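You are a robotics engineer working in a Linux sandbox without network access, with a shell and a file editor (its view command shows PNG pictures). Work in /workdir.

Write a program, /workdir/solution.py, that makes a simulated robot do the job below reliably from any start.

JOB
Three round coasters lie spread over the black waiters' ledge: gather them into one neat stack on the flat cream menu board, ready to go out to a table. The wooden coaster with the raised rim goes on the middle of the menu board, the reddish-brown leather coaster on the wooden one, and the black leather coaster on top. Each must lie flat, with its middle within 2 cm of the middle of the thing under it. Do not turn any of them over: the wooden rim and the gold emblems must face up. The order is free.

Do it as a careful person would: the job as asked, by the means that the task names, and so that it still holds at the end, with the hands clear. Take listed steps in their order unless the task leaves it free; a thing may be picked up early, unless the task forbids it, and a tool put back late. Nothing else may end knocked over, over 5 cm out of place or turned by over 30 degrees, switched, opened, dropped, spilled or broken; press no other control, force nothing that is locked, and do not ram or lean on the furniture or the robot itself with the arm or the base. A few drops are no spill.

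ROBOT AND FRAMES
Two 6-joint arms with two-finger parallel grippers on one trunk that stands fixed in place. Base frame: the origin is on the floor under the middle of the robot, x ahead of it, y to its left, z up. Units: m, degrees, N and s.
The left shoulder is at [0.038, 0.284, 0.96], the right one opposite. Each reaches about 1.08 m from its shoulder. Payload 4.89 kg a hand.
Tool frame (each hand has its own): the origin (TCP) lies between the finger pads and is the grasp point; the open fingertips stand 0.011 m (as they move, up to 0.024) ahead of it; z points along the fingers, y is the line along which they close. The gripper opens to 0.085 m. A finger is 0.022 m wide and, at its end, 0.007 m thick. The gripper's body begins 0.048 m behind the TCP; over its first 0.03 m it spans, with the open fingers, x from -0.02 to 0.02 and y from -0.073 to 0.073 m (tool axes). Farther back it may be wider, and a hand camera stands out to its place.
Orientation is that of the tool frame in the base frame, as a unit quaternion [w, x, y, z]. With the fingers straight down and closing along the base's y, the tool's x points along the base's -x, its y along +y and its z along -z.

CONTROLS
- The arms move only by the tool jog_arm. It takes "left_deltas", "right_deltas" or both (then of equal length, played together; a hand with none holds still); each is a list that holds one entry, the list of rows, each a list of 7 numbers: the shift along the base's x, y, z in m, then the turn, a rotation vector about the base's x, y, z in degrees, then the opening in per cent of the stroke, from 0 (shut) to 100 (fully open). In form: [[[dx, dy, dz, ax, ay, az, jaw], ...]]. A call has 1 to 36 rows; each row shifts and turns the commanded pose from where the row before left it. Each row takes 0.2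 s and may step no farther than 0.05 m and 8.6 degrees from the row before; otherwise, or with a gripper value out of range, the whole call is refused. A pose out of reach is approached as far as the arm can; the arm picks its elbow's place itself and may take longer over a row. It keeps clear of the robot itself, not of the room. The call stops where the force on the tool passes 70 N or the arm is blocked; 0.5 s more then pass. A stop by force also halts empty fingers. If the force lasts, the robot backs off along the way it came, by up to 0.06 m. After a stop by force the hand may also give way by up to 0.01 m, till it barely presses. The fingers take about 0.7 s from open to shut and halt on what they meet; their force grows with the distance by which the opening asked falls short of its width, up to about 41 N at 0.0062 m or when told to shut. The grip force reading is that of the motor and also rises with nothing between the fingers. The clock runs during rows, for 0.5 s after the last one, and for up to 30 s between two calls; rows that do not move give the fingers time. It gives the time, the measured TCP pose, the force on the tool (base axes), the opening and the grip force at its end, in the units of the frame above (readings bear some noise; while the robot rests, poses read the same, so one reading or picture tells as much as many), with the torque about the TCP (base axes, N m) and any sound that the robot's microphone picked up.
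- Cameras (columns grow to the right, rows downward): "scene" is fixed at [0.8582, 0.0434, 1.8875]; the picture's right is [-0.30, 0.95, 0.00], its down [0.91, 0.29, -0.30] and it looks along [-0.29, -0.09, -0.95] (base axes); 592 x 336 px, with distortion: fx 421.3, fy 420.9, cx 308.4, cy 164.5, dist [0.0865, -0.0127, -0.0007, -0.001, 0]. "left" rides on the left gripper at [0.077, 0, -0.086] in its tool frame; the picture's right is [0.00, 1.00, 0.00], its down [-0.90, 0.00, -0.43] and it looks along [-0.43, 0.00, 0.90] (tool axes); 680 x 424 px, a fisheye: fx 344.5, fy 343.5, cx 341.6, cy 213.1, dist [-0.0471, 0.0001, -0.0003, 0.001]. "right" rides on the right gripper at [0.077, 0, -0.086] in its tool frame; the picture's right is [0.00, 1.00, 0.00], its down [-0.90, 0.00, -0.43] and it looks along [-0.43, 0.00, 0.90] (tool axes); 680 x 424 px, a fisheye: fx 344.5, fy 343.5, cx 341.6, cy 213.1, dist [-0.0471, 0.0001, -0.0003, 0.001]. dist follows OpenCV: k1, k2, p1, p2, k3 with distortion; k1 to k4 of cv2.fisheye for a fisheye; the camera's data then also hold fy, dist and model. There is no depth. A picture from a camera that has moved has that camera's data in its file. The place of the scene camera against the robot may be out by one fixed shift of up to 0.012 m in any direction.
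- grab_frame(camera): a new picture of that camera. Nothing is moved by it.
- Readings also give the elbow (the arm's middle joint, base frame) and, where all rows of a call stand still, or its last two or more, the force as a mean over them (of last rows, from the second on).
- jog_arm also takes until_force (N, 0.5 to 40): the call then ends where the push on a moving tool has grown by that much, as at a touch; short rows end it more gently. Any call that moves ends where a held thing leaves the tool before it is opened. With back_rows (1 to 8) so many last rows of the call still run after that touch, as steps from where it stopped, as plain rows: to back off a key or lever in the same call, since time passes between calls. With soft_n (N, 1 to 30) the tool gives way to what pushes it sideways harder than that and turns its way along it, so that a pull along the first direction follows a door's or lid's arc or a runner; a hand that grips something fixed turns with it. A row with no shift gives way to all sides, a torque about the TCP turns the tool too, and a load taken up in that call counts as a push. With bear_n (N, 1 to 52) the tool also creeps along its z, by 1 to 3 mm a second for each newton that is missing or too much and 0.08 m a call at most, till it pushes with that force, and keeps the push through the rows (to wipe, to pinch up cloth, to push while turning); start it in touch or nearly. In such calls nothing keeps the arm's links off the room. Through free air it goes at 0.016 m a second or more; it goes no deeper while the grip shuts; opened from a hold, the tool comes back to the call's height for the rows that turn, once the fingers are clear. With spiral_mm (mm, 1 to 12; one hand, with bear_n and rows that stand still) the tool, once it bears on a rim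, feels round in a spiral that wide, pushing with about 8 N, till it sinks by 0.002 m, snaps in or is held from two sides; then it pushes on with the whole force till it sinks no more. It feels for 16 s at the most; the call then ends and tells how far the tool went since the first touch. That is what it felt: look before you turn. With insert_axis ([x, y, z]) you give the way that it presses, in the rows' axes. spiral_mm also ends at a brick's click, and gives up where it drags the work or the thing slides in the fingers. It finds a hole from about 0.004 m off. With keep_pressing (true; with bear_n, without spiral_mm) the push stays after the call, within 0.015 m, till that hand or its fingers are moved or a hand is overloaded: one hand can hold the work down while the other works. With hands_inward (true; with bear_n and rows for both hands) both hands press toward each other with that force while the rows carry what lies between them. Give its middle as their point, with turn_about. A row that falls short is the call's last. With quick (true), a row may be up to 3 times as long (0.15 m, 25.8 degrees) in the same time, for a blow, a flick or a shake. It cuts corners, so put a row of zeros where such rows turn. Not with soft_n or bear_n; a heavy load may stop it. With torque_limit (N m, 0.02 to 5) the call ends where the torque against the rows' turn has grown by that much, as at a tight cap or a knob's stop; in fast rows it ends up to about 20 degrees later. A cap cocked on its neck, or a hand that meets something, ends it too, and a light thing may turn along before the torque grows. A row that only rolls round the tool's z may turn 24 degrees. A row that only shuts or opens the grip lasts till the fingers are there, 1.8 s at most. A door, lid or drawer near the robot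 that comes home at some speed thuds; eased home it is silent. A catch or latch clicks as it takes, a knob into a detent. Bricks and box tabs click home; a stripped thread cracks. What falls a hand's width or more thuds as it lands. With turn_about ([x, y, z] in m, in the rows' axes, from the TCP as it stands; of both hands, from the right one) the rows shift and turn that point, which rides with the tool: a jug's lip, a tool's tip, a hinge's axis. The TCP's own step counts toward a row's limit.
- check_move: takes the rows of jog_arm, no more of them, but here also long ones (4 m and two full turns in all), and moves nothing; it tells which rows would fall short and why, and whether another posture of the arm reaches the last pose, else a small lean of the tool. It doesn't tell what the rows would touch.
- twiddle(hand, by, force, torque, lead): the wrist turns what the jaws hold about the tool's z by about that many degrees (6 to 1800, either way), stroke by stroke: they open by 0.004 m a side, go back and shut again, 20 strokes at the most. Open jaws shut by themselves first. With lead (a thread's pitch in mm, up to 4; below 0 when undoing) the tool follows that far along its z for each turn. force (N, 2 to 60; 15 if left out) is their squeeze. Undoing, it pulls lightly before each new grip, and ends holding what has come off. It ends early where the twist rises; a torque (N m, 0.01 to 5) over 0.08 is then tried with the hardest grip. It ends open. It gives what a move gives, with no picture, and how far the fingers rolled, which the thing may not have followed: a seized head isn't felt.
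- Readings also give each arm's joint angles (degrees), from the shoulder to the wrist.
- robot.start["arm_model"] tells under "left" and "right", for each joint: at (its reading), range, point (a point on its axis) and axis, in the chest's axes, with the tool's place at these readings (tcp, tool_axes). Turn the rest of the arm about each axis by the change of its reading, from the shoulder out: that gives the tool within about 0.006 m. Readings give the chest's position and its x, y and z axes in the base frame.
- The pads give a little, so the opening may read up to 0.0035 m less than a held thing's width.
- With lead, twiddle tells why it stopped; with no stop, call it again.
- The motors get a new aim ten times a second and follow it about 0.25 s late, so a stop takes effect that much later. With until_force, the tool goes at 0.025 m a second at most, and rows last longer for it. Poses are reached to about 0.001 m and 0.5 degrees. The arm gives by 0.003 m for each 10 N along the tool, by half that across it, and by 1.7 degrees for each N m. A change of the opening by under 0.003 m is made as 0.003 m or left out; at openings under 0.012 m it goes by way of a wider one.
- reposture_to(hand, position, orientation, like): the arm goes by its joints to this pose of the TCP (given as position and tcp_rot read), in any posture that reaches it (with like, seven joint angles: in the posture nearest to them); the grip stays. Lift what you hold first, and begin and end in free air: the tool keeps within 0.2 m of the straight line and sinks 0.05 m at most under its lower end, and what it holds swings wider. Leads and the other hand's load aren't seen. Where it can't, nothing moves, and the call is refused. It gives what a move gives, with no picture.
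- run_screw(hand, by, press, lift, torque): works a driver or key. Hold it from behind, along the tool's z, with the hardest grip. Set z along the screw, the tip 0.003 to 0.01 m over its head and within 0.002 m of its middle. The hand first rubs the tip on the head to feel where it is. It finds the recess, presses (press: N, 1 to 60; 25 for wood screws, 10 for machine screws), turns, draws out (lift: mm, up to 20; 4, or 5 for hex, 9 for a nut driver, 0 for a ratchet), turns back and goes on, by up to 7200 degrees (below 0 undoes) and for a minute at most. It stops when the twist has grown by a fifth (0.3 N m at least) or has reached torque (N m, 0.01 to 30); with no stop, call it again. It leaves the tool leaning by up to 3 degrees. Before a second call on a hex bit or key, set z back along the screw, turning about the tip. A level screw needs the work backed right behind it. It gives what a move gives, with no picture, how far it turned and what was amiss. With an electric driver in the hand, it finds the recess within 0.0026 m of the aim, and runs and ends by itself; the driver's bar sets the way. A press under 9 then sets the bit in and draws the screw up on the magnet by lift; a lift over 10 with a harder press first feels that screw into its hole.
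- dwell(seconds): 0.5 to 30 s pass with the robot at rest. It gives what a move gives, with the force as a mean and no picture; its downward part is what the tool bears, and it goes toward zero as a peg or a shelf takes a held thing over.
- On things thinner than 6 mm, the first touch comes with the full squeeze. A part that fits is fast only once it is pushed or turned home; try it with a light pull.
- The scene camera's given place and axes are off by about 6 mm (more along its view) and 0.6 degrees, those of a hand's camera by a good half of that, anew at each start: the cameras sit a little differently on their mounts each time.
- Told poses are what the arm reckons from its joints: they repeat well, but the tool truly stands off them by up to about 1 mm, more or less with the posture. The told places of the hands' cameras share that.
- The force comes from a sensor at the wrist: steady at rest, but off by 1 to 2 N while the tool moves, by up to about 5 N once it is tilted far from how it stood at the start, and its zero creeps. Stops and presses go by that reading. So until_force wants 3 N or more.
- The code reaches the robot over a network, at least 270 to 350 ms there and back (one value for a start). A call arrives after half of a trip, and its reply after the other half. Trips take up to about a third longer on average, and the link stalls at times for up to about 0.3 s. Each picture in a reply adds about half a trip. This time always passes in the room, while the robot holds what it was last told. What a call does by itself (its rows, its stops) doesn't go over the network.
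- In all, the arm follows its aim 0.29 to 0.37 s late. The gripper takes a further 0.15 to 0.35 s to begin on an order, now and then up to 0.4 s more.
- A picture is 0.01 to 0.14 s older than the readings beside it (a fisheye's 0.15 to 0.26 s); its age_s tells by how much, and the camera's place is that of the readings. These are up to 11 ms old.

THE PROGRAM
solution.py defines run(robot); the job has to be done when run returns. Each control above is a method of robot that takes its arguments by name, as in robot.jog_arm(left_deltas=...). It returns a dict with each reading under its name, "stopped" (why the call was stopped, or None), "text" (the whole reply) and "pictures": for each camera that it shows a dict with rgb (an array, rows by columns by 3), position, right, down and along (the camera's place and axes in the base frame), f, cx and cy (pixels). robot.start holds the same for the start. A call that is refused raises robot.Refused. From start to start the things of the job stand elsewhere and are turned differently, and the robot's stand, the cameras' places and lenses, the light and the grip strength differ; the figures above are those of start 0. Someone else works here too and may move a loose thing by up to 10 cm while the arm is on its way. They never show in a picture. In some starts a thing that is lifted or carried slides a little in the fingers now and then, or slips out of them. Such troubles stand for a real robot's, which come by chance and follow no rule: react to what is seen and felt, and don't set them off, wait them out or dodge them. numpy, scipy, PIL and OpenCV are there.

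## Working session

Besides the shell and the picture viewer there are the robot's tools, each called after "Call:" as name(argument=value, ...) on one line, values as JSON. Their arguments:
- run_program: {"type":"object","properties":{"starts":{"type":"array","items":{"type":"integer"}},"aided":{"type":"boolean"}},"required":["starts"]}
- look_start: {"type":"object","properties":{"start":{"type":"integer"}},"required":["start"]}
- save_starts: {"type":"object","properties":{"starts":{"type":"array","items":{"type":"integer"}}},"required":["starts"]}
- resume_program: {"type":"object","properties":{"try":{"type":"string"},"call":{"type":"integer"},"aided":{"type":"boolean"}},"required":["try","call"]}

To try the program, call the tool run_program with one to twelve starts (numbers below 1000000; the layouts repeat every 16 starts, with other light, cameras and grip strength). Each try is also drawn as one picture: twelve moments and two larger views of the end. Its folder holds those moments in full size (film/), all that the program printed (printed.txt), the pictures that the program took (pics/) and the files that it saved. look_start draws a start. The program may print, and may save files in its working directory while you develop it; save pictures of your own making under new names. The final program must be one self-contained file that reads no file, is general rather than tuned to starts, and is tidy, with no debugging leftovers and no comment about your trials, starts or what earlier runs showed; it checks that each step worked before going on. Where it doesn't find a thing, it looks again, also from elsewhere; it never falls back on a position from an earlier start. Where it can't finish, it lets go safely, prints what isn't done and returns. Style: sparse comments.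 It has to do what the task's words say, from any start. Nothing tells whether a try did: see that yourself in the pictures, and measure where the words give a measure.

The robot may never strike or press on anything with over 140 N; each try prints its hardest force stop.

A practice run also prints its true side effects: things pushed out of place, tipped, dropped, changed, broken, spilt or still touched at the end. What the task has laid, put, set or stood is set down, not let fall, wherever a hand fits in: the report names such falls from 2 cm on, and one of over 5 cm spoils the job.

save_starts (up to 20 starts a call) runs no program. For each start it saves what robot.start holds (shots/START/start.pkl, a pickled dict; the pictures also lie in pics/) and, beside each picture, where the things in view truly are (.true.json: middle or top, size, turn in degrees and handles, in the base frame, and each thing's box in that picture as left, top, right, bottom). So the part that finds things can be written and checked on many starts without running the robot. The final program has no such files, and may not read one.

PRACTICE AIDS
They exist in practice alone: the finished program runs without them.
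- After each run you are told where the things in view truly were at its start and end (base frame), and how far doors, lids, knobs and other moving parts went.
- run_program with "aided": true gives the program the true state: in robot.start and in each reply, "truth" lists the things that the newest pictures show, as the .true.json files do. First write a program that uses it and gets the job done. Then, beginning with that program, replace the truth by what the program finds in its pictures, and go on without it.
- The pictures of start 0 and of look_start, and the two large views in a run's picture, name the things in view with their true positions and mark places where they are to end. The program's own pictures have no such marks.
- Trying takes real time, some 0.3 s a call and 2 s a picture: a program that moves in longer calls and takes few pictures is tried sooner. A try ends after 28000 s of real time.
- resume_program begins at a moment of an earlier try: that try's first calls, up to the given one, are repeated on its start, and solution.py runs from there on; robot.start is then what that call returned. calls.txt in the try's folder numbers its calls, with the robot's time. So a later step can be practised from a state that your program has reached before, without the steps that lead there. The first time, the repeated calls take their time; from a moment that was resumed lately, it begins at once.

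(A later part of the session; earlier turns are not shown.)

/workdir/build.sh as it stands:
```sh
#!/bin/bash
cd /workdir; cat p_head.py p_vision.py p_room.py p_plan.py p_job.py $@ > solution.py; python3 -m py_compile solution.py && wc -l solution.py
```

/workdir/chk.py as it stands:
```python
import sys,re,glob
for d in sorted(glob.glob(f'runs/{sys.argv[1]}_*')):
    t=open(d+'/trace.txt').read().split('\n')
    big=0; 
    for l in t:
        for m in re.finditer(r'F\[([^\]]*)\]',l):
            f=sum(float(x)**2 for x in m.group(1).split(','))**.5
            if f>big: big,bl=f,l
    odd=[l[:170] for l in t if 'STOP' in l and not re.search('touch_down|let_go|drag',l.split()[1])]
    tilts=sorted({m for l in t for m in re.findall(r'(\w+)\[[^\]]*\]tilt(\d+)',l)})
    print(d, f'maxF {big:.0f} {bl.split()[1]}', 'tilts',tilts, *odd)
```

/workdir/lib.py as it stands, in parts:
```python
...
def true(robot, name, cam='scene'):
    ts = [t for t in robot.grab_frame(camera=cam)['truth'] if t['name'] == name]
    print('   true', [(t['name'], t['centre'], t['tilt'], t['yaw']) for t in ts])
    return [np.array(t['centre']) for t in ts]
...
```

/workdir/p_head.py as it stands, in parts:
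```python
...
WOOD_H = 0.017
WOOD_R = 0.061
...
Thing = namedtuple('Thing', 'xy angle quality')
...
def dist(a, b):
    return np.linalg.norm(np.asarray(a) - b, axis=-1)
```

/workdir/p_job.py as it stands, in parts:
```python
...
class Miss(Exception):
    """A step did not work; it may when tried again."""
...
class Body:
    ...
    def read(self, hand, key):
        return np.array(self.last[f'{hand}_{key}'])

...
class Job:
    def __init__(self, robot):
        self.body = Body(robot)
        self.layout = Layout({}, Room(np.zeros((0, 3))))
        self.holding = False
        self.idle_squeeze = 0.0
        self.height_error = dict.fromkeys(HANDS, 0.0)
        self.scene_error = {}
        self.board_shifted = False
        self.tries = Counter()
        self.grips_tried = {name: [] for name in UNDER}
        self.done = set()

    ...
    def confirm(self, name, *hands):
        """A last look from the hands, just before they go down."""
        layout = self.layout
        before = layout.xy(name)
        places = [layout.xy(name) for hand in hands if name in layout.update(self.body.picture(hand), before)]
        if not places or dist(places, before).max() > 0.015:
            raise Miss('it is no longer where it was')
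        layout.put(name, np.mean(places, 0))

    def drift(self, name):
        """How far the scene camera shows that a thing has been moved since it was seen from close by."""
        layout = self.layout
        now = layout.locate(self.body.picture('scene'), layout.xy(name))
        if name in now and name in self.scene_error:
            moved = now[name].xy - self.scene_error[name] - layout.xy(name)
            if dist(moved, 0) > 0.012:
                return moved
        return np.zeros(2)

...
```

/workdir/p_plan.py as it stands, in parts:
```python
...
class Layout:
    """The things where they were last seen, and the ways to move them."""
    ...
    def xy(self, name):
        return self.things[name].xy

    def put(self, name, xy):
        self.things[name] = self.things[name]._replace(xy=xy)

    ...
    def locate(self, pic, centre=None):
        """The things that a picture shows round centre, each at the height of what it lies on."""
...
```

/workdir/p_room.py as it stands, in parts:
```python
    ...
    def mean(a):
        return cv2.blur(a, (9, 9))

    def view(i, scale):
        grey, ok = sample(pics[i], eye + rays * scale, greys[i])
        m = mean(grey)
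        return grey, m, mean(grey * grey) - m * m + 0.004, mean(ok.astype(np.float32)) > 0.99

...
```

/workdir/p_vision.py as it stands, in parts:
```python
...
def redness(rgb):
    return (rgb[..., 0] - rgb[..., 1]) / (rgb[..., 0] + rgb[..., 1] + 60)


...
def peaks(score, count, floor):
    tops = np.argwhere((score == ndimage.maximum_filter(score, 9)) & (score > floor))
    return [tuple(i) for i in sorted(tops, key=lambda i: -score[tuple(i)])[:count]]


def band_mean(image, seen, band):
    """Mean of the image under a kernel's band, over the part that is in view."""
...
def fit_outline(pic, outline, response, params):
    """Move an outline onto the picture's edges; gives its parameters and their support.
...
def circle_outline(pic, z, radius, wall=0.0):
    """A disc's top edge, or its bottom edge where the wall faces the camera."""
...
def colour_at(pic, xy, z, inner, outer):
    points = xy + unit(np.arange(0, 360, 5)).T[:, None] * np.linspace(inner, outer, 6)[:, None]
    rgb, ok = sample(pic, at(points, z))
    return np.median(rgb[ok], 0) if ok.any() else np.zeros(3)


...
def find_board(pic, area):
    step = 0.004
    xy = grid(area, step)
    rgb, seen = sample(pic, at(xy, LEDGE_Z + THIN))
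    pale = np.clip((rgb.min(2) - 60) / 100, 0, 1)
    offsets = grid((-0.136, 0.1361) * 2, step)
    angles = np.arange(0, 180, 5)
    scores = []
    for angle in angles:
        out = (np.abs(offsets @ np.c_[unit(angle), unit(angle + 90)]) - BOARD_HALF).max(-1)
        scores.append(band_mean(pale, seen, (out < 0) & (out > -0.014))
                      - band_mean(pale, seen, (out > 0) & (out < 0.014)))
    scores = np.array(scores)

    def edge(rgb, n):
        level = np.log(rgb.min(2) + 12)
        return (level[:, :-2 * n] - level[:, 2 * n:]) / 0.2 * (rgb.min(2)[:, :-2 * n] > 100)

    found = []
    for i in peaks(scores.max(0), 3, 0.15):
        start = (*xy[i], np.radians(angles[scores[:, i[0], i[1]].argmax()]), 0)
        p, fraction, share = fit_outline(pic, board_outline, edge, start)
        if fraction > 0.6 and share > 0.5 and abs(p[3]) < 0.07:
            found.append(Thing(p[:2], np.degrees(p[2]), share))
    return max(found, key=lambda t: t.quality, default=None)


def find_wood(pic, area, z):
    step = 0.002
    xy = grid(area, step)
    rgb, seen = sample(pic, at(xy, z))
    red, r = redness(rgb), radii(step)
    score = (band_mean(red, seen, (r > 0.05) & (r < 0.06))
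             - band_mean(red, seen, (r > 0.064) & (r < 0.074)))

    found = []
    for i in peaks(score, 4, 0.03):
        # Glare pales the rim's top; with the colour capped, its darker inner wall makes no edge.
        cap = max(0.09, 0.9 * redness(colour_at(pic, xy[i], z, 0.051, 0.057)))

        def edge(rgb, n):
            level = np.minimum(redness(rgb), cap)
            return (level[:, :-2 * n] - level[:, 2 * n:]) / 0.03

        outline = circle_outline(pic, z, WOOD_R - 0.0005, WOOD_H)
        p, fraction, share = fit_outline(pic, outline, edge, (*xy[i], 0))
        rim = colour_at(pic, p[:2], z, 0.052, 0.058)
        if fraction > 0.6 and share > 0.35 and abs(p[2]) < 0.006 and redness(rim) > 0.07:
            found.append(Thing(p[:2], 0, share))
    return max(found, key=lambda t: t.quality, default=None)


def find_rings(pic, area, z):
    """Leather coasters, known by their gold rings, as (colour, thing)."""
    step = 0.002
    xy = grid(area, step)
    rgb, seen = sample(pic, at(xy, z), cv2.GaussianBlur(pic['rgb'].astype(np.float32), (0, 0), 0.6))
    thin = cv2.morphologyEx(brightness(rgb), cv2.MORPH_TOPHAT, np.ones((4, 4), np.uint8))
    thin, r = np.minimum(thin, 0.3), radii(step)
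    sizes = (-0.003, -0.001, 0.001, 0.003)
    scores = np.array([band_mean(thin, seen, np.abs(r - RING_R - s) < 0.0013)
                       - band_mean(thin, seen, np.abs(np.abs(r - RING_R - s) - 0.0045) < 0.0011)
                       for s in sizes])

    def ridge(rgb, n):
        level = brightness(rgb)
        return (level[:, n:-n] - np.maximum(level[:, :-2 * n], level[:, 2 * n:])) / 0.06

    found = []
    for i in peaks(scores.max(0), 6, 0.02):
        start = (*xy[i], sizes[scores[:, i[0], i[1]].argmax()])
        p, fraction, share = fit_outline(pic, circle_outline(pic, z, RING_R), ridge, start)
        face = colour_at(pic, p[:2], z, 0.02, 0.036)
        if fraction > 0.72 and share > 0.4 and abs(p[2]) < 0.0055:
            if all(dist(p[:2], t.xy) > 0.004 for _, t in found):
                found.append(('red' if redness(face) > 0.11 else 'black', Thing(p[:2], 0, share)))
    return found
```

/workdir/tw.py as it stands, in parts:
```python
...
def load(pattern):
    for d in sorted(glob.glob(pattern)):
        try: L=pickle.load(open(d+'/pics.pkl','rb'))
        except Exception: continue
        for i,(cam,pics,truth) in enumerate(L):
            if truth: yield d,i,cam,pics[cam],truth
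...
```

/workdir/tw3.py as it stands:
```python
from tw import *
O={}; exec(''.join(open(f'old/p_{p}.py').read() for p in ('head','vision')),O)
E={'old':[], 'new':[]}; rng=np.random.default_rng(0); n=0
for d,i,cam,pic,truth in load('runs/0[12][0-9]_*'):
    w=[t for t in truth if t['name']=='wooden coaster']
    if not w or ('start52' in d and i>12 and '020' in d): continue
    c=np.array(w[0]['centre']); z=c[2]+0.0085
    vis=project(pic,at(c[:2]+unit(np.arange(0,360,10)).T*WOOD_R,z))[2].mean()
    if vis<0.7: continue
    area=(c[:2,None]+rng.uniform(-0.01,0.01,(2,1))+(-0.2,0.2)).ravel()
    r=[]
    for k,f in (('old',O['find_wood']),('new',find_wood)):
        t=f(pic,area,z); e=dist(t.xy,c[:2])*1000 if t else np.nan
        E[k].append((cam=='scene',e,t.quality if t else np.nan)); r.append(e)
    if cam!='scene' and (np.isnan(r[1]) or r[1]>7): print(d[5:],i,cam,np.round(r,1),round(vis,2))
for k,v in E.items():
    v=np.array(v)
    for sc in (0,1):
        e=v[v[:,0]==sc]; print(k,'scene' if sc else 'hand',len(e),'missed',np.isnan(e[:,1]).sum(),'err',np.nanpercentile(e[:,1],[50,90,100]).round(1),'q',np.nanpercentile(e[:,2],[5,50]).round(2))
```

View /workdir/v/pv.png

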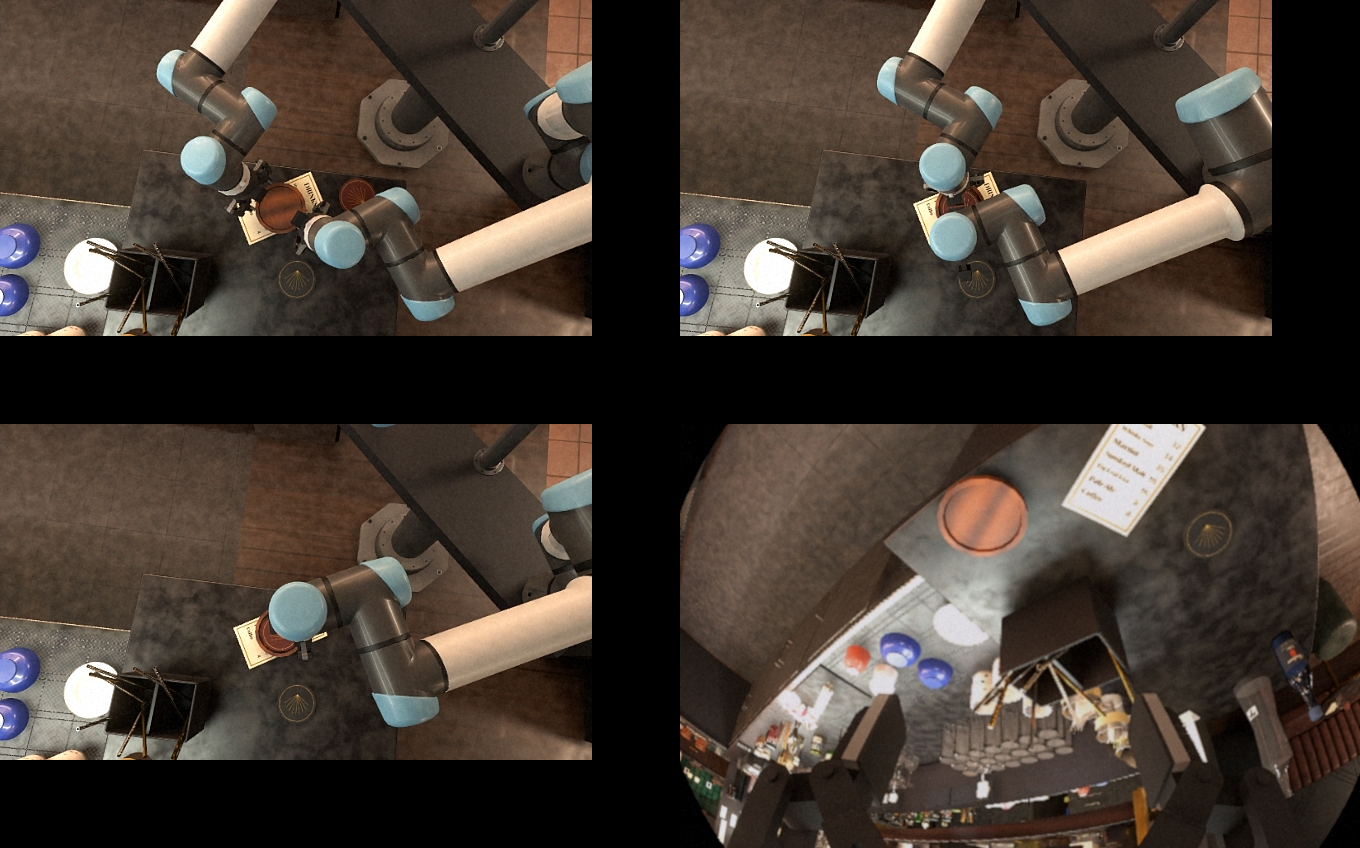

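```bash
cd /workdir && python3 - <<'EOF'
s=open('p_vision.py').read()
a=s.index("    found = []\n    for i in peaks(score, 4, 0.03):")
b=s.index("def find_rings")
s=s[:a]+'''    outline = circle_outline(pic, z, WOOD_R - 0.0005, WOOD_H)

    def fit(centre, cap, contrast):
        # Glare pales the rim's top; with the colour capped, its darker inner wall makes no edge.
        def edge(rgb, n):
            level = np.minimum(redness(rgb), cap)
            return (level[:, :-2 * n] - level[:, 2 * n:]) / contrast
        rough = fit_outline(pic, outline, edge, (*centre, 0))[0]
        return fit_outline(pic, outline, edge, (*rough[:2], 0))

    found = []
    for i in peaks(score, 4, 0.03):
        tone = redness(colour_at(pic, xy[i], z, 0.051, 0.057))
        for cap, contrast in ((max(0.09, 0.9 * tone), 0.03), (max(0.07, 0.65 * tone), 0.02)):
            p, fraction, share = fit(xy[i], cap, contrast)
            rim, around = (redness(colour_at(pic, p[:2], z, r, r + 0.006)) for r in (0.052, 0.072))
            if fraction > 0.45 and share > 0.35 and -0.0055 < p[2] < 0.008 and rim > max(0.08, around + 0.03):
                found.append(Thing(p[:2], 0, share - 20 * abs(p[2])))
    return max(found, key=lambda t: t.quality, default=None)


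'''+s[b:]
s=s.replace("band_mean(red, seen, (r > 0.064) & (r < 0.074)))\n\n    outline","band_mean(red, seen, (r > 0.064) & (r < 0.074)))\n    outline")
open('p_vision.py','w').write(s)
EOF
python3 tw3.py; cat > tv2.py <<'EOF'
from tw import *
import json
errs={}
for s in sorted(glob.glob('shots/*'), key=lambda s: int(s.split('/')[1])):
    st = pickle.load(open(s + '/start.pkl', 'rb'))
    T = sum([json.load(open(f'{s}/pics/000_{c}.true.json'))['things'] for c in st['pictures']], [])
    for c,p in st['pictures'].items():
        f=Layout({}).locate(p)
        for n,k in (('board','menu board'),('wood','wooden coaster'),('red','coaster'),('black','coaster')):
            ts=[t for t in T if t['name']==k]
            if n in f:
                e=min([dist(f[n].xy,t['centre'][:2]) for t in ts],default=9)
                errs.setdefault((n,c=='scene'),[]).append(e)
                if e>(0.035 if c=='scene' else 0.015): print('FALSE',s,c,n,f[n],round(e,3))
for k,e in errs.items(): print(k,len(e),np.round(np.mean(e),4),np.round(np.max(e),4))
EOF
python3 tv2.py; ls shots
```

```text
019_start5 6 left [8.4 7.9] 1.0
020_start51 9 right [7.  7.1] 0.92
old hand 168 missed 6 err [ 3.1  6.6 11.5] q [0.63 0.85]
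old scene 117 missed 52 err [ 5.8  8.8 16.2] q [0.66 0.76]
new hand 168 missed 0 err [3.1 4.8 7.9] q [0.59 0.88]
new scene 117 missed 33 err [ 5.7  9.6 16.3] q [0.51 0.72]
FALSE shots/7 right wood Thing(xy=array([ 0.81489164, -0.24780473]), angle=0, quality=np.float64(0.7868450925735653)) 0.015
('board', True) 16 0.0123 0.0255
('wood', True) 16 0.0126 0.0259
('red', True) 16 0.0131 0.0249
('black', True) 16 0.0133 0.0251
('board', False) 15 0.005 0.0093
('wood', False) 16 0.007 0.0155
('red', False) 24 0.0045 0.01
('black', False) 18 0.0047 0.0097
0
1
10
11
12
13
14
15
2
3
4
5
6
7
8
9
```

```bash
cd /workdir && python3 - <<'EOF'
s=open('p_job.py').read()
old=s[s.index("        if not places or dist(places, before).max() > 0.015:"):s.index("    def drift(")]
new='''        if places and dist(places, before).max() < 0.015:
            layout.put(name, np.mean(places, 0))
        elif any(dist(before, spot) < 0.008 for spot in self.doubted):
            # Twice found here from above: that outweighs this slanted view.
            layout.put(name, before)
        else:
            self.doubted.append(before)
            raise Miss('it is no longer where it was')

'''
s=s.replace(old,new)
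s=s.replace("        self.scene_error = {}\n","        self.scene_error = {}\n        self.doubted = []\n")
open('p_job.py','w').write(s)
EOF
./build.sh p_debug.py
```

```text
1080 solution.py
```

Call:
run_program(starts=[52,56,57,58,59,60,61,62,63], aided=true)

```text
start 52: the program ran to its end; ended at 329 s after 138 calls; force stops 0; side effects: none; picture: runs/021_start52/film.png
truly, at the start (base frame, m): wooden coaster middle [0.913, -0.22, 0.958], turned -19.0 degrees; menu board middle [0.83, 0.025, 0.952], turned -51.0 degrees; coaster middle [0.547, 0.093, 0.952], turned -143.0 degrees; coaster middle [0.78, 0.18, 0.952], turned -65.0 degrees
truly, at the end (base frame, m): wooden coaster middle [0.824, 0.027, 0.962], turned -53.0 degrees; menu board middle [0.83, 0.025, 0.952], turned -51.0 degrees; coaster middle [0.825, 0.029, 0.973], turned -143.0 degrees; coaster middle [0.824, 0.03, 0.977], turned -64.0 degrees
Done: the wooden coaster on the menu board.
Done: the reddish-brown coaster on the wooden coaster.
Done: the black coaster on the reddish-brown coaster.

start 56: the program ran to its end; ended at 348 s after 149 calls; force stops 0; side effects: none; picture: runs/021_start56/film.png
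truly, at the start (base frame, m): wooden coaster middle [0.839, -0.245, 0.958], turned -40.0 degrees; menu board middle [0.692, 0.026, 0.952], turned -172.0 degrees; coaster middle [0.486, 0.159, 0.952], turned -90.0 degrees; coaster middle [0.675, 0.349, 0.952], turned -36.0 degrees; sake bottle middle [0.919, 0.495, 1.062], turned -45.0 degrees
truly, at the end (base frame, m): wooden coaster middle [0.692, 0.019, 0.962], turned -45.0 degrees; menu board middle [0.692, 0.026, 0.952], turned -172.0 degrees; coaster middle [0.693, 0.02, 0.973], turned -89.0 degrees; coaster middle [0.692, 0.021, 0.977], turned -35.0 degrees
wooden coaster: there is no room for both hands; looking again
Done: the wooden coaster on the menu board.
Done: the reddish-brown coaster on the wooden coaster.
Done: the black coaster on the reddish-brown coaster.

start 57: the program ran to its end; ended at 307 s after 138 calls; force stops 0; side effects: none; picture: runs/021_start57/film.png
truly, at the start (base frame, m): wooden coaster middle [0.846, -0.204, 0.958], turned -35.0 degrees; menu board middle [0.7, 0.081, 0.952], turned -31.0 degrees; coaster middle [0.482, 0.132, 0.952], turned 163.0 degrees; coaster middle [0.658, 0.348, 0.952], turned -47.0 degrees
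truly, at the end (base frame, m): wooden coaster middle [0.705, 0.08, 0.962], turned -40.0 degrees; menu board middle [0.7, 0.081, 0.952], turned -31.0 degrees; coaster middle [0.704, 0.081, 0.973], turned 159.0 degrees; coaster middle [0.703, 0.082, 0.977], turned -48.0 degrees
Done: the wooden coaster on the menu board.
Done: the reddish-brown coaster on the wooden coaster.
Done: the black coaster on the reddish-brown coaster.

start 58: the program ran to its end; ended at 321 s after 139 calls; force stops 0; side effects: none; picture: runs/021_start58/film.png
truly, at the start (base frame, m): wooden coaster middle [0.819, -0.138, 0.958], turned 73.0 degrees; menu board middle [0.644, 0.009, 0.952], turned 76.0 degrees; coaster middle [0.568, 0.248, 0.952], turned -121.0 degrees; coaster middle [0.715, 0.192, 0.952], turned -128.0 degrees
truly, at the end (base frame, m): wooden coaster middle [0.639, 0.008, 0.962], turned 74.0 degrees; menu board middle [0.644, 0.009, 0.952], turned 76.0 degrees; coaster middle [0.638, 0.01, 0.973], turned -123.0 degrees; coaster middle [0.636, 0.013, 0.977], turned -129.0 degrees
Done: the wooden coaster on the menu board.
Done: the reddish-brown coaster on the wooden coaster.
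Done: the black coaster on the reddish-brown coaster.

start 59: the program ran to its end; ended at 321 s after 138 calls; force stops 0; side effects: none; picture: runs/021_start59/film.png
truly, at the start (base frame, m): wooden coaster middle [0.822, -0.189, 0.958], turned -25.0 degrees; menu board middle [0.597, -0.031, 0.952], turned 45.0 degrees; coaster middle [0.479, 0.086, 0.952], turned 60.0 degrees; coaster middle [0.624, 0.129, 0.952], turned 131.0 degrees; steel straw middle [0.882, -0.047, 1.047], turned -18.0 degrees; steel straw middle [0.935, -0.102, 1.047], turned -140.0 degrees; steel straw middle [0.894, -0.026, 1.035], turned -50.0 degrees; steel straw middle [0.945, -0.113, 1.06], turned -41.0 degrees; steel straw middle [0.951, -0.08, 1.039], turned -9.0 degrees; steel straw middle [0.889, 0.037, 1.051], turned -42.0 degrees; straw box middle [0.921, -0.032, 1.012], turned -45.0 degrees
truly, at the end (base frame, m): wooden coaster middle [0.595, -0.031, 0.962], turned -31.0 degrees; menu board middle [0.597, -0.031, 0.952], turned 45.0 degrees; coaster middle [0.596, -0.029, 0.973], turned 60.0 degrees; coaster middle [0.596, -0.027, 0.977], turned 129.0 degrees
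Done: the wooden coaster on the menu board.
Done: the reddish-brown coaster on the wooden coaster.
Done: the black coaster on the reddish-brown coaster.

start 60: the program ran to its end; ended at 277 s after 122 calls; force stops 0; side effects: none; picture: runs/021_start60/film.png
truly, at the start (base frame, m): wooden coaster middle [0.827, -0.29, 0.958], turned -41.0 degrees; menu board middle [0.711, -0.023, 0.952], turned -74.0 degrees; coaster middle [0.628, 0.13, 0.952], turned 72.0 degrees; coaster middle [0.689, 0.344, 0.952], turned -50.0 degrees; steel straw middle [0.921, -0.129, 1.047], turned -18.0 degrees; steel straw middle [0.933, -0.108, 1.035], turned -50.0 degrees; steel straw middle [0.929, -0.045, 1.051], turned -42.0 degrees
truly, at the end (base frame, m): wooden coaster middle [0.712, -0.028, 0.962], turned -39.0 degrees; menu board middle [0.711, -0.023, 0.952], turned -74.0 degrees; coaster middle [0.712, -0.026, 0.973], turned 71.0 degrees; coaster middle [0.709, -0.025, 0.977], turned -48.0 degrees
Done: the wooden coaster on the menu board.
Done: the reddish-brown coaster on the wooden coaster.
Done: the black coaster on the reddish-brown coaster.

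start 61: the program ran to its end; ended at 292 s after 124 calls; force stops 0; side effects: none; picture: runs/021_start61/film.png
truly, at the start (base frame, m): wooden coaster middle [0.882, -0.227, 0.958], turned 100.0 degrees; menu board middle [0.655, 0.007, 0.952], turned -100.0 degrees; coaster middle [0.509, 0.127, 0.952], turned 118.0 degrees; coaster middle [0.745, 0.2, 0.952], turned -14.0 degrees
truly, at the end (base frame, m): wooden coaster middle [0.656, -0.001, 0.962], turned 77.0 degrees; menu board middle [0.655, 0.007, 0.952], turned -100.0 degrees; coaster middle [0.658, -0.008, 0.973], turned 116.0 degrees; coaster middle [0.657, -0.013, 0.977], turned -15.0 degrees
Done: the wooden coaster on the menu board.
Done: the reddish-brown coaster on the wooden coaster.
Done: the black coaster on the reddish-brown coaster.

start 62: the program ran to its end; ended at 279 s after 122 calls; force stops 0; side effects: none; picture: runs/021_start62/film.png
truly, at the start (base frame, m): wooden coaster middle [0.929, -0.216, 0.958], turned 52.0 degrees; menu board middle [0.702, -0.019, 0.952], turned 49.0 degrees; coaster middle [0.779, 0.131, 0.952], turned -16.0 degrees; coaster middle [0.759, 0.325, 0.952], turned -99.0 degrees
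truly, at the end (base frame, m): wooden coaster middle [0.701, -0.026, 0.962], turned 69.0 degrees; menu board middle [0.702, -0.019, 0.952], turned 49.0 degrees; coaster middle [0.704, -0.026, 0.973], turned -16.0 degrees; coaster middle [0.704, -0.022, 0.977], turned -98.0 degrees
Done: the wooden coaster on the menu board.
Done: the reddish-brown coaster on the wooden coaster.
Done: the black coaster on the reddish-brown coaster.

start 63: the program ran to its end; ended at 278 s after 123 calls; force stops 0; side effects: none; picture: runs/021_start63/film.png
truly, at the start (base frame, m): wooden coaster middle [0.815, -0.092, 0.958], turned -138.0 degrees; menu board middle [0.676, 0.045, 0.952], turned 140.0 degrees; coaster middle [0.532, 0.109, 0.952], turned 38.0 degrees; coaster middle [0.841, 0.298, 0.952], turned 58.0 degrees
truly, at the end (base frame, m): wooden coaster middle [0.675, 0.048, 0.962], turned -143.0 degrees; menu board middle [0.676, 0.043, 0.952], turned 140.0 degrees; coaster middle [0.676, 0.05, 0.973], turned 40.0 degrees; coaster middle [0.677, 0.054, 0.977], turned 59.0 degrees
Done: the wooden coaster on the menu board.
Done: the reddish-brown coaster on the wooden coaster.
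Done: the black coaster on the reddish-brown coaster.
```

```bash
cd /workdir && python3 chk.py 021; grep -n -E "PLAN|pic[0-9]|truth" runs/021_start56/trace.txt | cut -c1-210 | head -60
```

```text
runs/021_start52 maxF 11 play:999 tilts [('coas', '1')]
runs/021_start56 maxF 10 clamp:970 tilts [('coas', '1')]
runs/021_start57 maxF 11 play:999 tilts [('coas', '1')]
runs/021_start58 maxF 11 play:999 tilts [('wood', '1')]
runs/021_start59 maxF 11 clamp:970 tilts [('coas', '1'), ('wood', '1')]
runs/021_start60 maxF 9 clamp:970 tilts []
runs/021_start61 maxF 12 play:999 tilts [('wood', '1')]
runs/021_start62 maxF 10 play:999 tilts []
runs/021_start63 maxF 9 clamp:970 tilts [('coas', '1'), ('wood', '1')]
6:   truth wood[0.839,-0.245,0.958] menu[0.692,0.026,0.952] coas[0.486,0.159,0.952] coas[0.675,0.349,0.952]
8:   truth wood[0.839,-0.245,0.958] menu[0.692,0.026,0.952] coas[0.486,0.159,0.952] coas[0.675,0.349,0.952]
10:   truth wood[0.839,-0.245,0.958] menu[0.692,0.026,0.952] coas[0.486,0.159,0.952] coas[0.675,0.349,0.952]
13:   truth wood[0.839,-0.245,0.958] menu[0.692,0.026,0.952] coas[0.486,0.159,0.952] coas[0.675,0.349,0.952]
14:   pic3 left board[0.695,0.022]q0.97
15:   truth wood[0.839,-0.245,0.958] menu[0.692,0.026,0.952] coas[0.486,0.159,0.952] coas[0.675,0.349,0.952]
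16:   pic4 scene board[0.693,0.027]q0.69
19:   truth wood[0.839,-0.245,0.958] menu[0.692,0.026,0.952] coas[0.486,0.159,0.952] coas[0.675,0.349,0.952]
20:   pic5 right wood[0.835,-0.248]q0.97
21:   PLAN wood at [0.8355,-0.2475] Drag(name='wood', spot=array([ 0.776, -0.208]), hand='right', heading=20)
23:   truth wood[0.839,-0.245,0.958] menu[0.692,0.026,0.952] coas[0.486,0.159,0.952] coas[0.675,0.349,0.952]
24:   pic6 right board[0.988,-0.368]q0.52 wood[0.836,-0.247]q0.90
35:   truth wood[0.783,-0.208,0.958] menu[0.692,0.026,0.952] coas[0.486,0.159,0.952] coas[0.675,0.349,0.952]
36:   pic7 right wood[0.779,-0.209]q0.96
37:   PLAN wood at [0.779,-0.2094] None
40:   truth wood[0.783,-0.208,0.958] menu[0.692,0.026,0.952] coas[0.486,0.159,0.952] coas[0.675,0.349,0.952]
41:   pic8 right wood[0.783,-0.211]q0.92
43:   truth wood[0.783,-0.208,0.958] menu[0.692,0.026,0.952] coas[0.486,0.159,0.952] coas[0.675,0.349,0.952]
44:   pic9 right wood[0.785,-0.213]q0.96
46:   truth wood[0.783,-0.208,0.958] menu[0.692,0.026,0.952] coas[0.486,0.159,0.952] coas[0.675,0.349,0.952]
47:   pic10 scene black[0.678,0.349]q1.00 red[0.487,0.159]q1.00 board[0.693,0.025]q1.00 wood[0.781,-0.21]q0.88
49:   truth wood[0.783,-0.208,0.958] menu[0.692,0.026,0.952] coas[0.486,0.159,0.952] coas[0.675,0.349,0.952]
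50:   pic11 left board[0.692,0.021]q1.00
51:   truth wood[0.783,-0.208,0.958] menu[0.692,0.026,0.952] coas[0.486,0.159,0.952] coas[0.675,0.349,0.952]
52:   pic12 scene board[0.693,0.027]q0.67
55:   truth wood[0.783,-0.208,0.958] menu[0.692,0.026,0.952] coas[0.486,0.159,0.952] coas[0.675,0.349,0.952]
56:   pic13 right wood[0.779,-0.209]q0.96
57:   PLAN wood at [0.779,-0.2094] Carry(lean=15, first_axis=np.int64(-70), last_axis=np.int64(-70))
60:   truth wood[0.783,-0.208,0.958] menu[0.692,0.026,0.952] coas[0.486,0.159,0.952] coas[0.675,0.349,0.952]
61:   pic14 left wood[0.784,-0.218]q0.77
62:   truth wood[0.783,-0.208,0.958] menu[0.692,0.026,0.952] coas[0.486,0.159,0.952] coas[0.675,0.349,0.952]
63:   pic15 right wood[0.785,-0.212]q0.78
72:   truth wood[0.756,-0.14,0.97] menu[0.692,0.026,0.952] coas[0.486,0.159,0.952] coas[0.675,0.349,0.952]
73:   pic16 scene red[0.487,0.159]q0.97 wood[0.755,-0.142]q0.74
75:   truth wood[0.693,0.02,0.971] menu[0.692,0.026,0.952] coas[0.486,0.159,0.952] coas[0.675,0.349,0.952]
76:   pic17 scene wood[0.693,0.019]q0.75
83:   truth wood[0.692,0.019,0.962] menu[0.692,0.026,0.952] coas[0.486,0.159,0.952] coas[0.675,0.349,0.952]
84:   pic18 left board[0.695,0.022]q0.73 wood[0.695,0.014]q0.85
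85:   truth wood[0.692,0.019,0.962] menu[0.692,0.026,0.952] coas[0.486,0.159,0.952] coas[0.675,0.349,0.952]
86:   pic19 scene wood[0.694,0.022]q0.52
88:   truth wood[0.692,0.019,0.962] menu[0.692,0.026,0.952] coas[0.486,0.159,0.952] coas[0.675,0.349,0.952]
89:   pic20 left black[0.682,0.348]q0.88 red[0.488,0.155]q1.00
90:   PLAN red at [0.4882,0.1549] Drag(name='red', spot=array([0.524, 0.14 ]), hand='right', heading=20)
93:   truth wood[0.692,0.019,0.962] menu[0.692,0.026,0.952] coas[0.486,0.159,0.952] coas[0.675,0.349,0.952]
94:   pic21 right red[0.483,0.157]q1.00
106:   truth wood[0.692,0.019,0.962] menu[0.692,0.026,0.952] coas[0.526,0.142,0.952] coas[0.675,0.349,0.952]
107:   pic22 left red[0.529,0.138]q1.00 wood[0.698,0.012]q0.50
108:   PLAN red at [0.5292,0.1376] Carry(lean=1, first_axis=np.int64(-90), last_axis=np.int64(-90))
111:   truth wood[0.692,0.019,0.962] menu[0.692,0.026,0.952] coas[0.526,0.142,0.952] coas[0.675,0.349,0.952]
112:   pic23 left red[0.523,0.134]q1.00
113:   truth wood[0.692,0.019,0.962] menu[0.692,0.026,0.952] coas[0.526,0.142,0.952] coas[0.675,0.349,0.952]
114:   pic24 right red[0.528,0.136]q1.00 wood[0.687,0.018]q0.59
126:   truth wood[0.692,0.019,0.962] menu[0.692,0.026,0.952] coas[0.553,0.126,0.963] coas[0.675,0.349,0.952]
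127:   pic25 scene board[0.693,0.025]q0.79 wood[0.692,0.018]q0.82
129:   truth wood[0.692,0.019,0.962] menu[0.692,0.026,0.952] coas[0.693,0.02,0.981]tilt1 coas[0.675,0.349,0.952]
130:   pic26 scene 
137:   truth wood[0.692,0.019,0.962] menu[0.692,0.026,0.952] coas[0.693,0.02,0.973] coas[0.675,0.349,0.952]
138:   pic27 left red[0.696,0.015]q1.00 board[0.695,0.022]q0.74 wood[0.695,0.015]q0.79
139:   truth wood[0.692,0.019,0.962] menu[0.692,0.026,0.952] coas[0.693,0.02,0.973] coas[0.675,0.349,0.952]
140:   pic28 scene wood[0.693,0.022]q0.50
```

```bash
cd /workdir && grep -n -E "PLAN|pic[0-9]|truth|play" runs/021_start61/trace.txt | cut -c1-200 | sed -n 14,80p
```

```text
36:   pic7 right board[0.655,0.006]q0.87 wood[0.814,-0.202]q0.94
37:   PLAN wood at [0.8141,-0.2022] Carry(lean=15, first_axis=np.int64(-60), last_axis=np.int64(-60))
40:   truth wood[0.816,-0.202,0.958] menu[0.655,0.007,0.952] coas[0.509,0.127,0.952] coas[0.745,0.2,0.952]
41:   pic8 left wood[0.816,-0.209]q0.95
42:   truth wood[0.816,-0.202,0.958] menu[0.655,0.007,0.952] coas[0.509,0.127,0.952] coas[0.745,0.2,0.952]
43:   pic9 right board[0.659,0.002]q0.52 wood[0.817,-0.202]q0.78
50:91 play:999 l [0.7756,-0.1319,0.9903] F[-5.7,10.3,-1.6] Tz0.00 o0.0244 g0.7 | r [0.8428,-0.2516,0.9845] F[6.1,-9.4,-0.4] Tz-0.08 o0.0672 g1.7
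51:93 play:999 l [0.7249,-0.0684,0.9936] F[-3.4,8.9,-1.8] Tz-0.02 o0.0244 g0.2 | r [0.7927,-0.1882,0.9889] F[5.3,-8.8,-0.3] Tz-0.02 o0.0672 g2.4
52:   truth wood[0.761,-0.134,0.97] menu[0.655,0.007,0.952] coas[0.509,0.127,0.952] coas[0.745,0.2,0.952]
53:   pic10 scene black[0.755,0.187]q1.00 wood[0.771,-0.149]q0.68
54:99 play:999 l [0.6187,0.0657,0.9938] F[-3.5,10.1,-1.1] Tz0.03 o0.0244 g0.9 | r [0.6865,-0.0536,0.9891] F[4.5,-9.7,-0.6] Tz0.05 o0.0676 g2.3
55:   truth wood[0.655,0.,0.97]tilt1 menu[0.655,0.007,0.952] coas[0.745,0.2,0.952]
56:   pic11 scene black[0.755,0.187]q1.00 wood[0.664,-0.014]q0.64
63:   truth wood[0.656,-0.001,0.962] menu[0.655,0.007,0.952] coas[0.509,0.127,0.952] coas[0.745,0.2,0.952]
64:   pic12 left red[0.509,0.123]q0.42 black[0.745,0.196]q1.00 board[0.655,0.002]q0.77 wood[0.656,-0.007]q0.89
65:   truth wood[0.656,-0.001,0.962] menu[0.655,0.007,0.952] coas[0.509,0.127,0.952] coas[0.745,0.2,0.952]
66:   pic13 scene black[0.755,0.187]q1.00 red[0.521,0.113]q1.00 wood[0.667,-0.015]q0.77
68:   truth wood[0.656,-0.001,0.962] menu[0.655,0.007,0.952] coas[0.509,0.127,0.952] coas[0.745,0.2,0.952]
69:   pic14 left red[0.51,0.123]q1.00 board[0.656,0.001]q0.51 wood[0.659,-0.009]q0.69
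70:   PLAN red at [0.5097,0.1229] Carry(lean=1, first_axis=np.int64(-120), last_axis=np.int64(-120))
73:   truth wood[0.656,-0.001,0.962] menu[0.655,0.007,0.952] coas[0.509,0.127,0.952] coas[0.745,0.2,0.952]
74:   pic15 left red[0.506,0.125]q1.00
75:   truth wood[0.656,-0.001,0.962] menu[0.655,0.007,0.952] coas[0.509,0.127,0.952] coas[0.745,0.2,0.952]
76:   pic16 right red[0.508,0.126]q1.00 wood[0.643,0.003]q0.41
86:153 play:999 l [0.5425,0.185,0.9858] F[2.3,4.4,-1.] Tz0.05 o0.0179 g0.1 | r [0.4882,0.0912,0.9842] F[-2.1,-4.7,-0.7] Tz-0.09 o0.0444 g0.4
87:154 play:999 l [0.5589,0.1685,0.9855] F[3.4,5.2,-0.8] Tz0.05 o0.0179 g0.1 | r [0.5051,0.0744,0.9843] F[-3.,-4.2,-0.2] Tz-0.03 o0.0444 g0.5
88:   truth wood[0.656,-0.001,0.962] menu[0.655,0.007,0.952] coas[0.532,0.118,0.963] coas[0.745,0.2,0.952]
89:   pic17 scene black[0.755,0.187]q1.00 board[0.666,-0.006]q0.77 wood[0.667,-0.015]q0.79
90:160 play:999 l [0.6848,0.0424,1.0027] F[3.,5.7,0.1] Tz0.06 o0.0179 g0.0 | r [0.6315,-0.0516,1.0017] F[-2.8,-5.1,-0.3] Tz-0.06 o0.0444 g0.3
91:   truth wood[0.656,-0.001,0.962] menu[0.655,0.007,0.952] coas[0.658,-0.008,0.98] coas[0.745,0.2,0.952]
92:   pic18 scene black[0.755,0.187]q1.00
99:   truth wood[0.656,-0.001,0.962] menu[0.655,0.007,0.952] coas[0.658,-0.008,0.973] coas[0.745,0.2,0.952]
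100:   pic19 left black[0.745,0.196]q1.00 red[0.658,-0.012]q1.00 board[0.655,0.002]q0.76 wood[0.656,-0.007]q0.80
101:   truth wood[0.656,-0.001,0.962] menu[0.655,0.007,0.952] coas[0.658,-0.008,0.973] coas[0.745,0.2,0.952]
102:   pic20 scene red[0.669,-0.021]q0.95 black[0.755,0.187]q1.00 wood[0.667,-0.015]q0.76
104:   truth wood[0.656,-0.001,0.962] menu[0.655,0.007,0.952] coas[0.658,-0.008,0.973] coas[0.745,0.2,0.952]
105:   pic21 left black[0.746,0.196]q1.00 board[0.656,0.003]q0.58 wood[0.657,-0.006]q0.90
106:   PLAN black at [0.7457,0.196] Drag(name='black', spot=array([0.704, 0.164]), hand='right', heading=20)
109:   truth wood[0.656,-0.001,0.962] menu[0.655,0.007,0.952] coas[0.658,-0.008,0.973] coas[0.745,0.2,0.952]
110:   pic22 right black[0.744,0.2]q1.00
122:   truth wood[0.656,-0.001,0.962] menu[0.655,0.007,0.952] coas[0.658,-0.008,0.973] coas[0.705,0.164,0.952]
123:   pic23 left red[0.659,-0.013]q0.72 black[0.707,0.159]q1.00 wood[0.657,-0.007]q0.70
124:   PLAN black at [0.7065,0.1593] Carry(lean=1, first_axis=np.int64(-130), last_axis=np.int64(-130))
127:   truth wood[0.656,-0.001,0.962] menu[0.655,0.007,0.952] coas[0.658,-0.008,0.973] coas[0.705,0.164,0.952]
128:   pic24 left black[0.702,0.162]q1.00
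129:   truth wood[0.656,-0.001,0.962] menu[0.655,0.007,0.952] coas[0.658,-0.008,0.973] coas[0.705,0.164,0.952]
130:   pic25 right black[0.704,0.163]q1.00 wood[0.654,-0.]q0.50
141:259 play:999 l [0.7479,0.2155,0.9828] F[4.3,6.5,-1.3] Tz0.01 o0.0179 g0.1 | r [0.679,0.133,0.9804] F[-4.5,-4.9,-0.8] Tz-0.01 o0.0449 g0.3
142:261 play:999 l [0.7443,0.2048,0.9826] F[3.7,4.5,-0.7] Tz0.02 o0.0179 g0.1 | r [0.6757,0.1224,0.9799] F[-3.2,-3.6,-0.2] Tz0.02 o0.0449 g0.6
143:   truth wood[0.656,-0.001,0.962] menu[0.655,0.007,0.952] coas[0.658,-0.008,0.973] coas[0.709,0.162,0.96]
144:   pic26 scene red[0.67,-0.021]q0.73 wood[0.666,-0.015]q0.43
145:267 play:999 l [0.6934,0.0307,1.0076] F[3.7,5.5,-0.4] Tz0.00 o0.0179 g0.4 | r [0.6246,-0.0517,1.005] F[-3.4,-4.3,-1.] Tz-0.03 o0.0449 g1.2
146:   truth wood[0.656,-0.001,0.962] menu[0.655,0.007,0.952] coas[0.658,-0.008,0.973] coas[0.657,-0.012,0.985]
147:   pic27 scene 
154:   truth wood[0.656,-0.001,0.962] menu[0.655,0.007,0.952] coas[0.658,-0.008,0.973] coas[0.657,-0.013,0.977]
155:   pic28 left black[0.657,-0.017]q1.00 board[0.655,0.003]q0.77 wood[0.656,-0.005]q0.58
156:   truth wood[0.656,-0.001,0.962] menu[0.655,0.007,0.952] coas[0.658,-0.008,0.973] coas[0.657,-0.013,0.977]
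157:   pic29 scene black[0.668,-0.026]q0.96 wood[0.666,-0.015]q0.56
```

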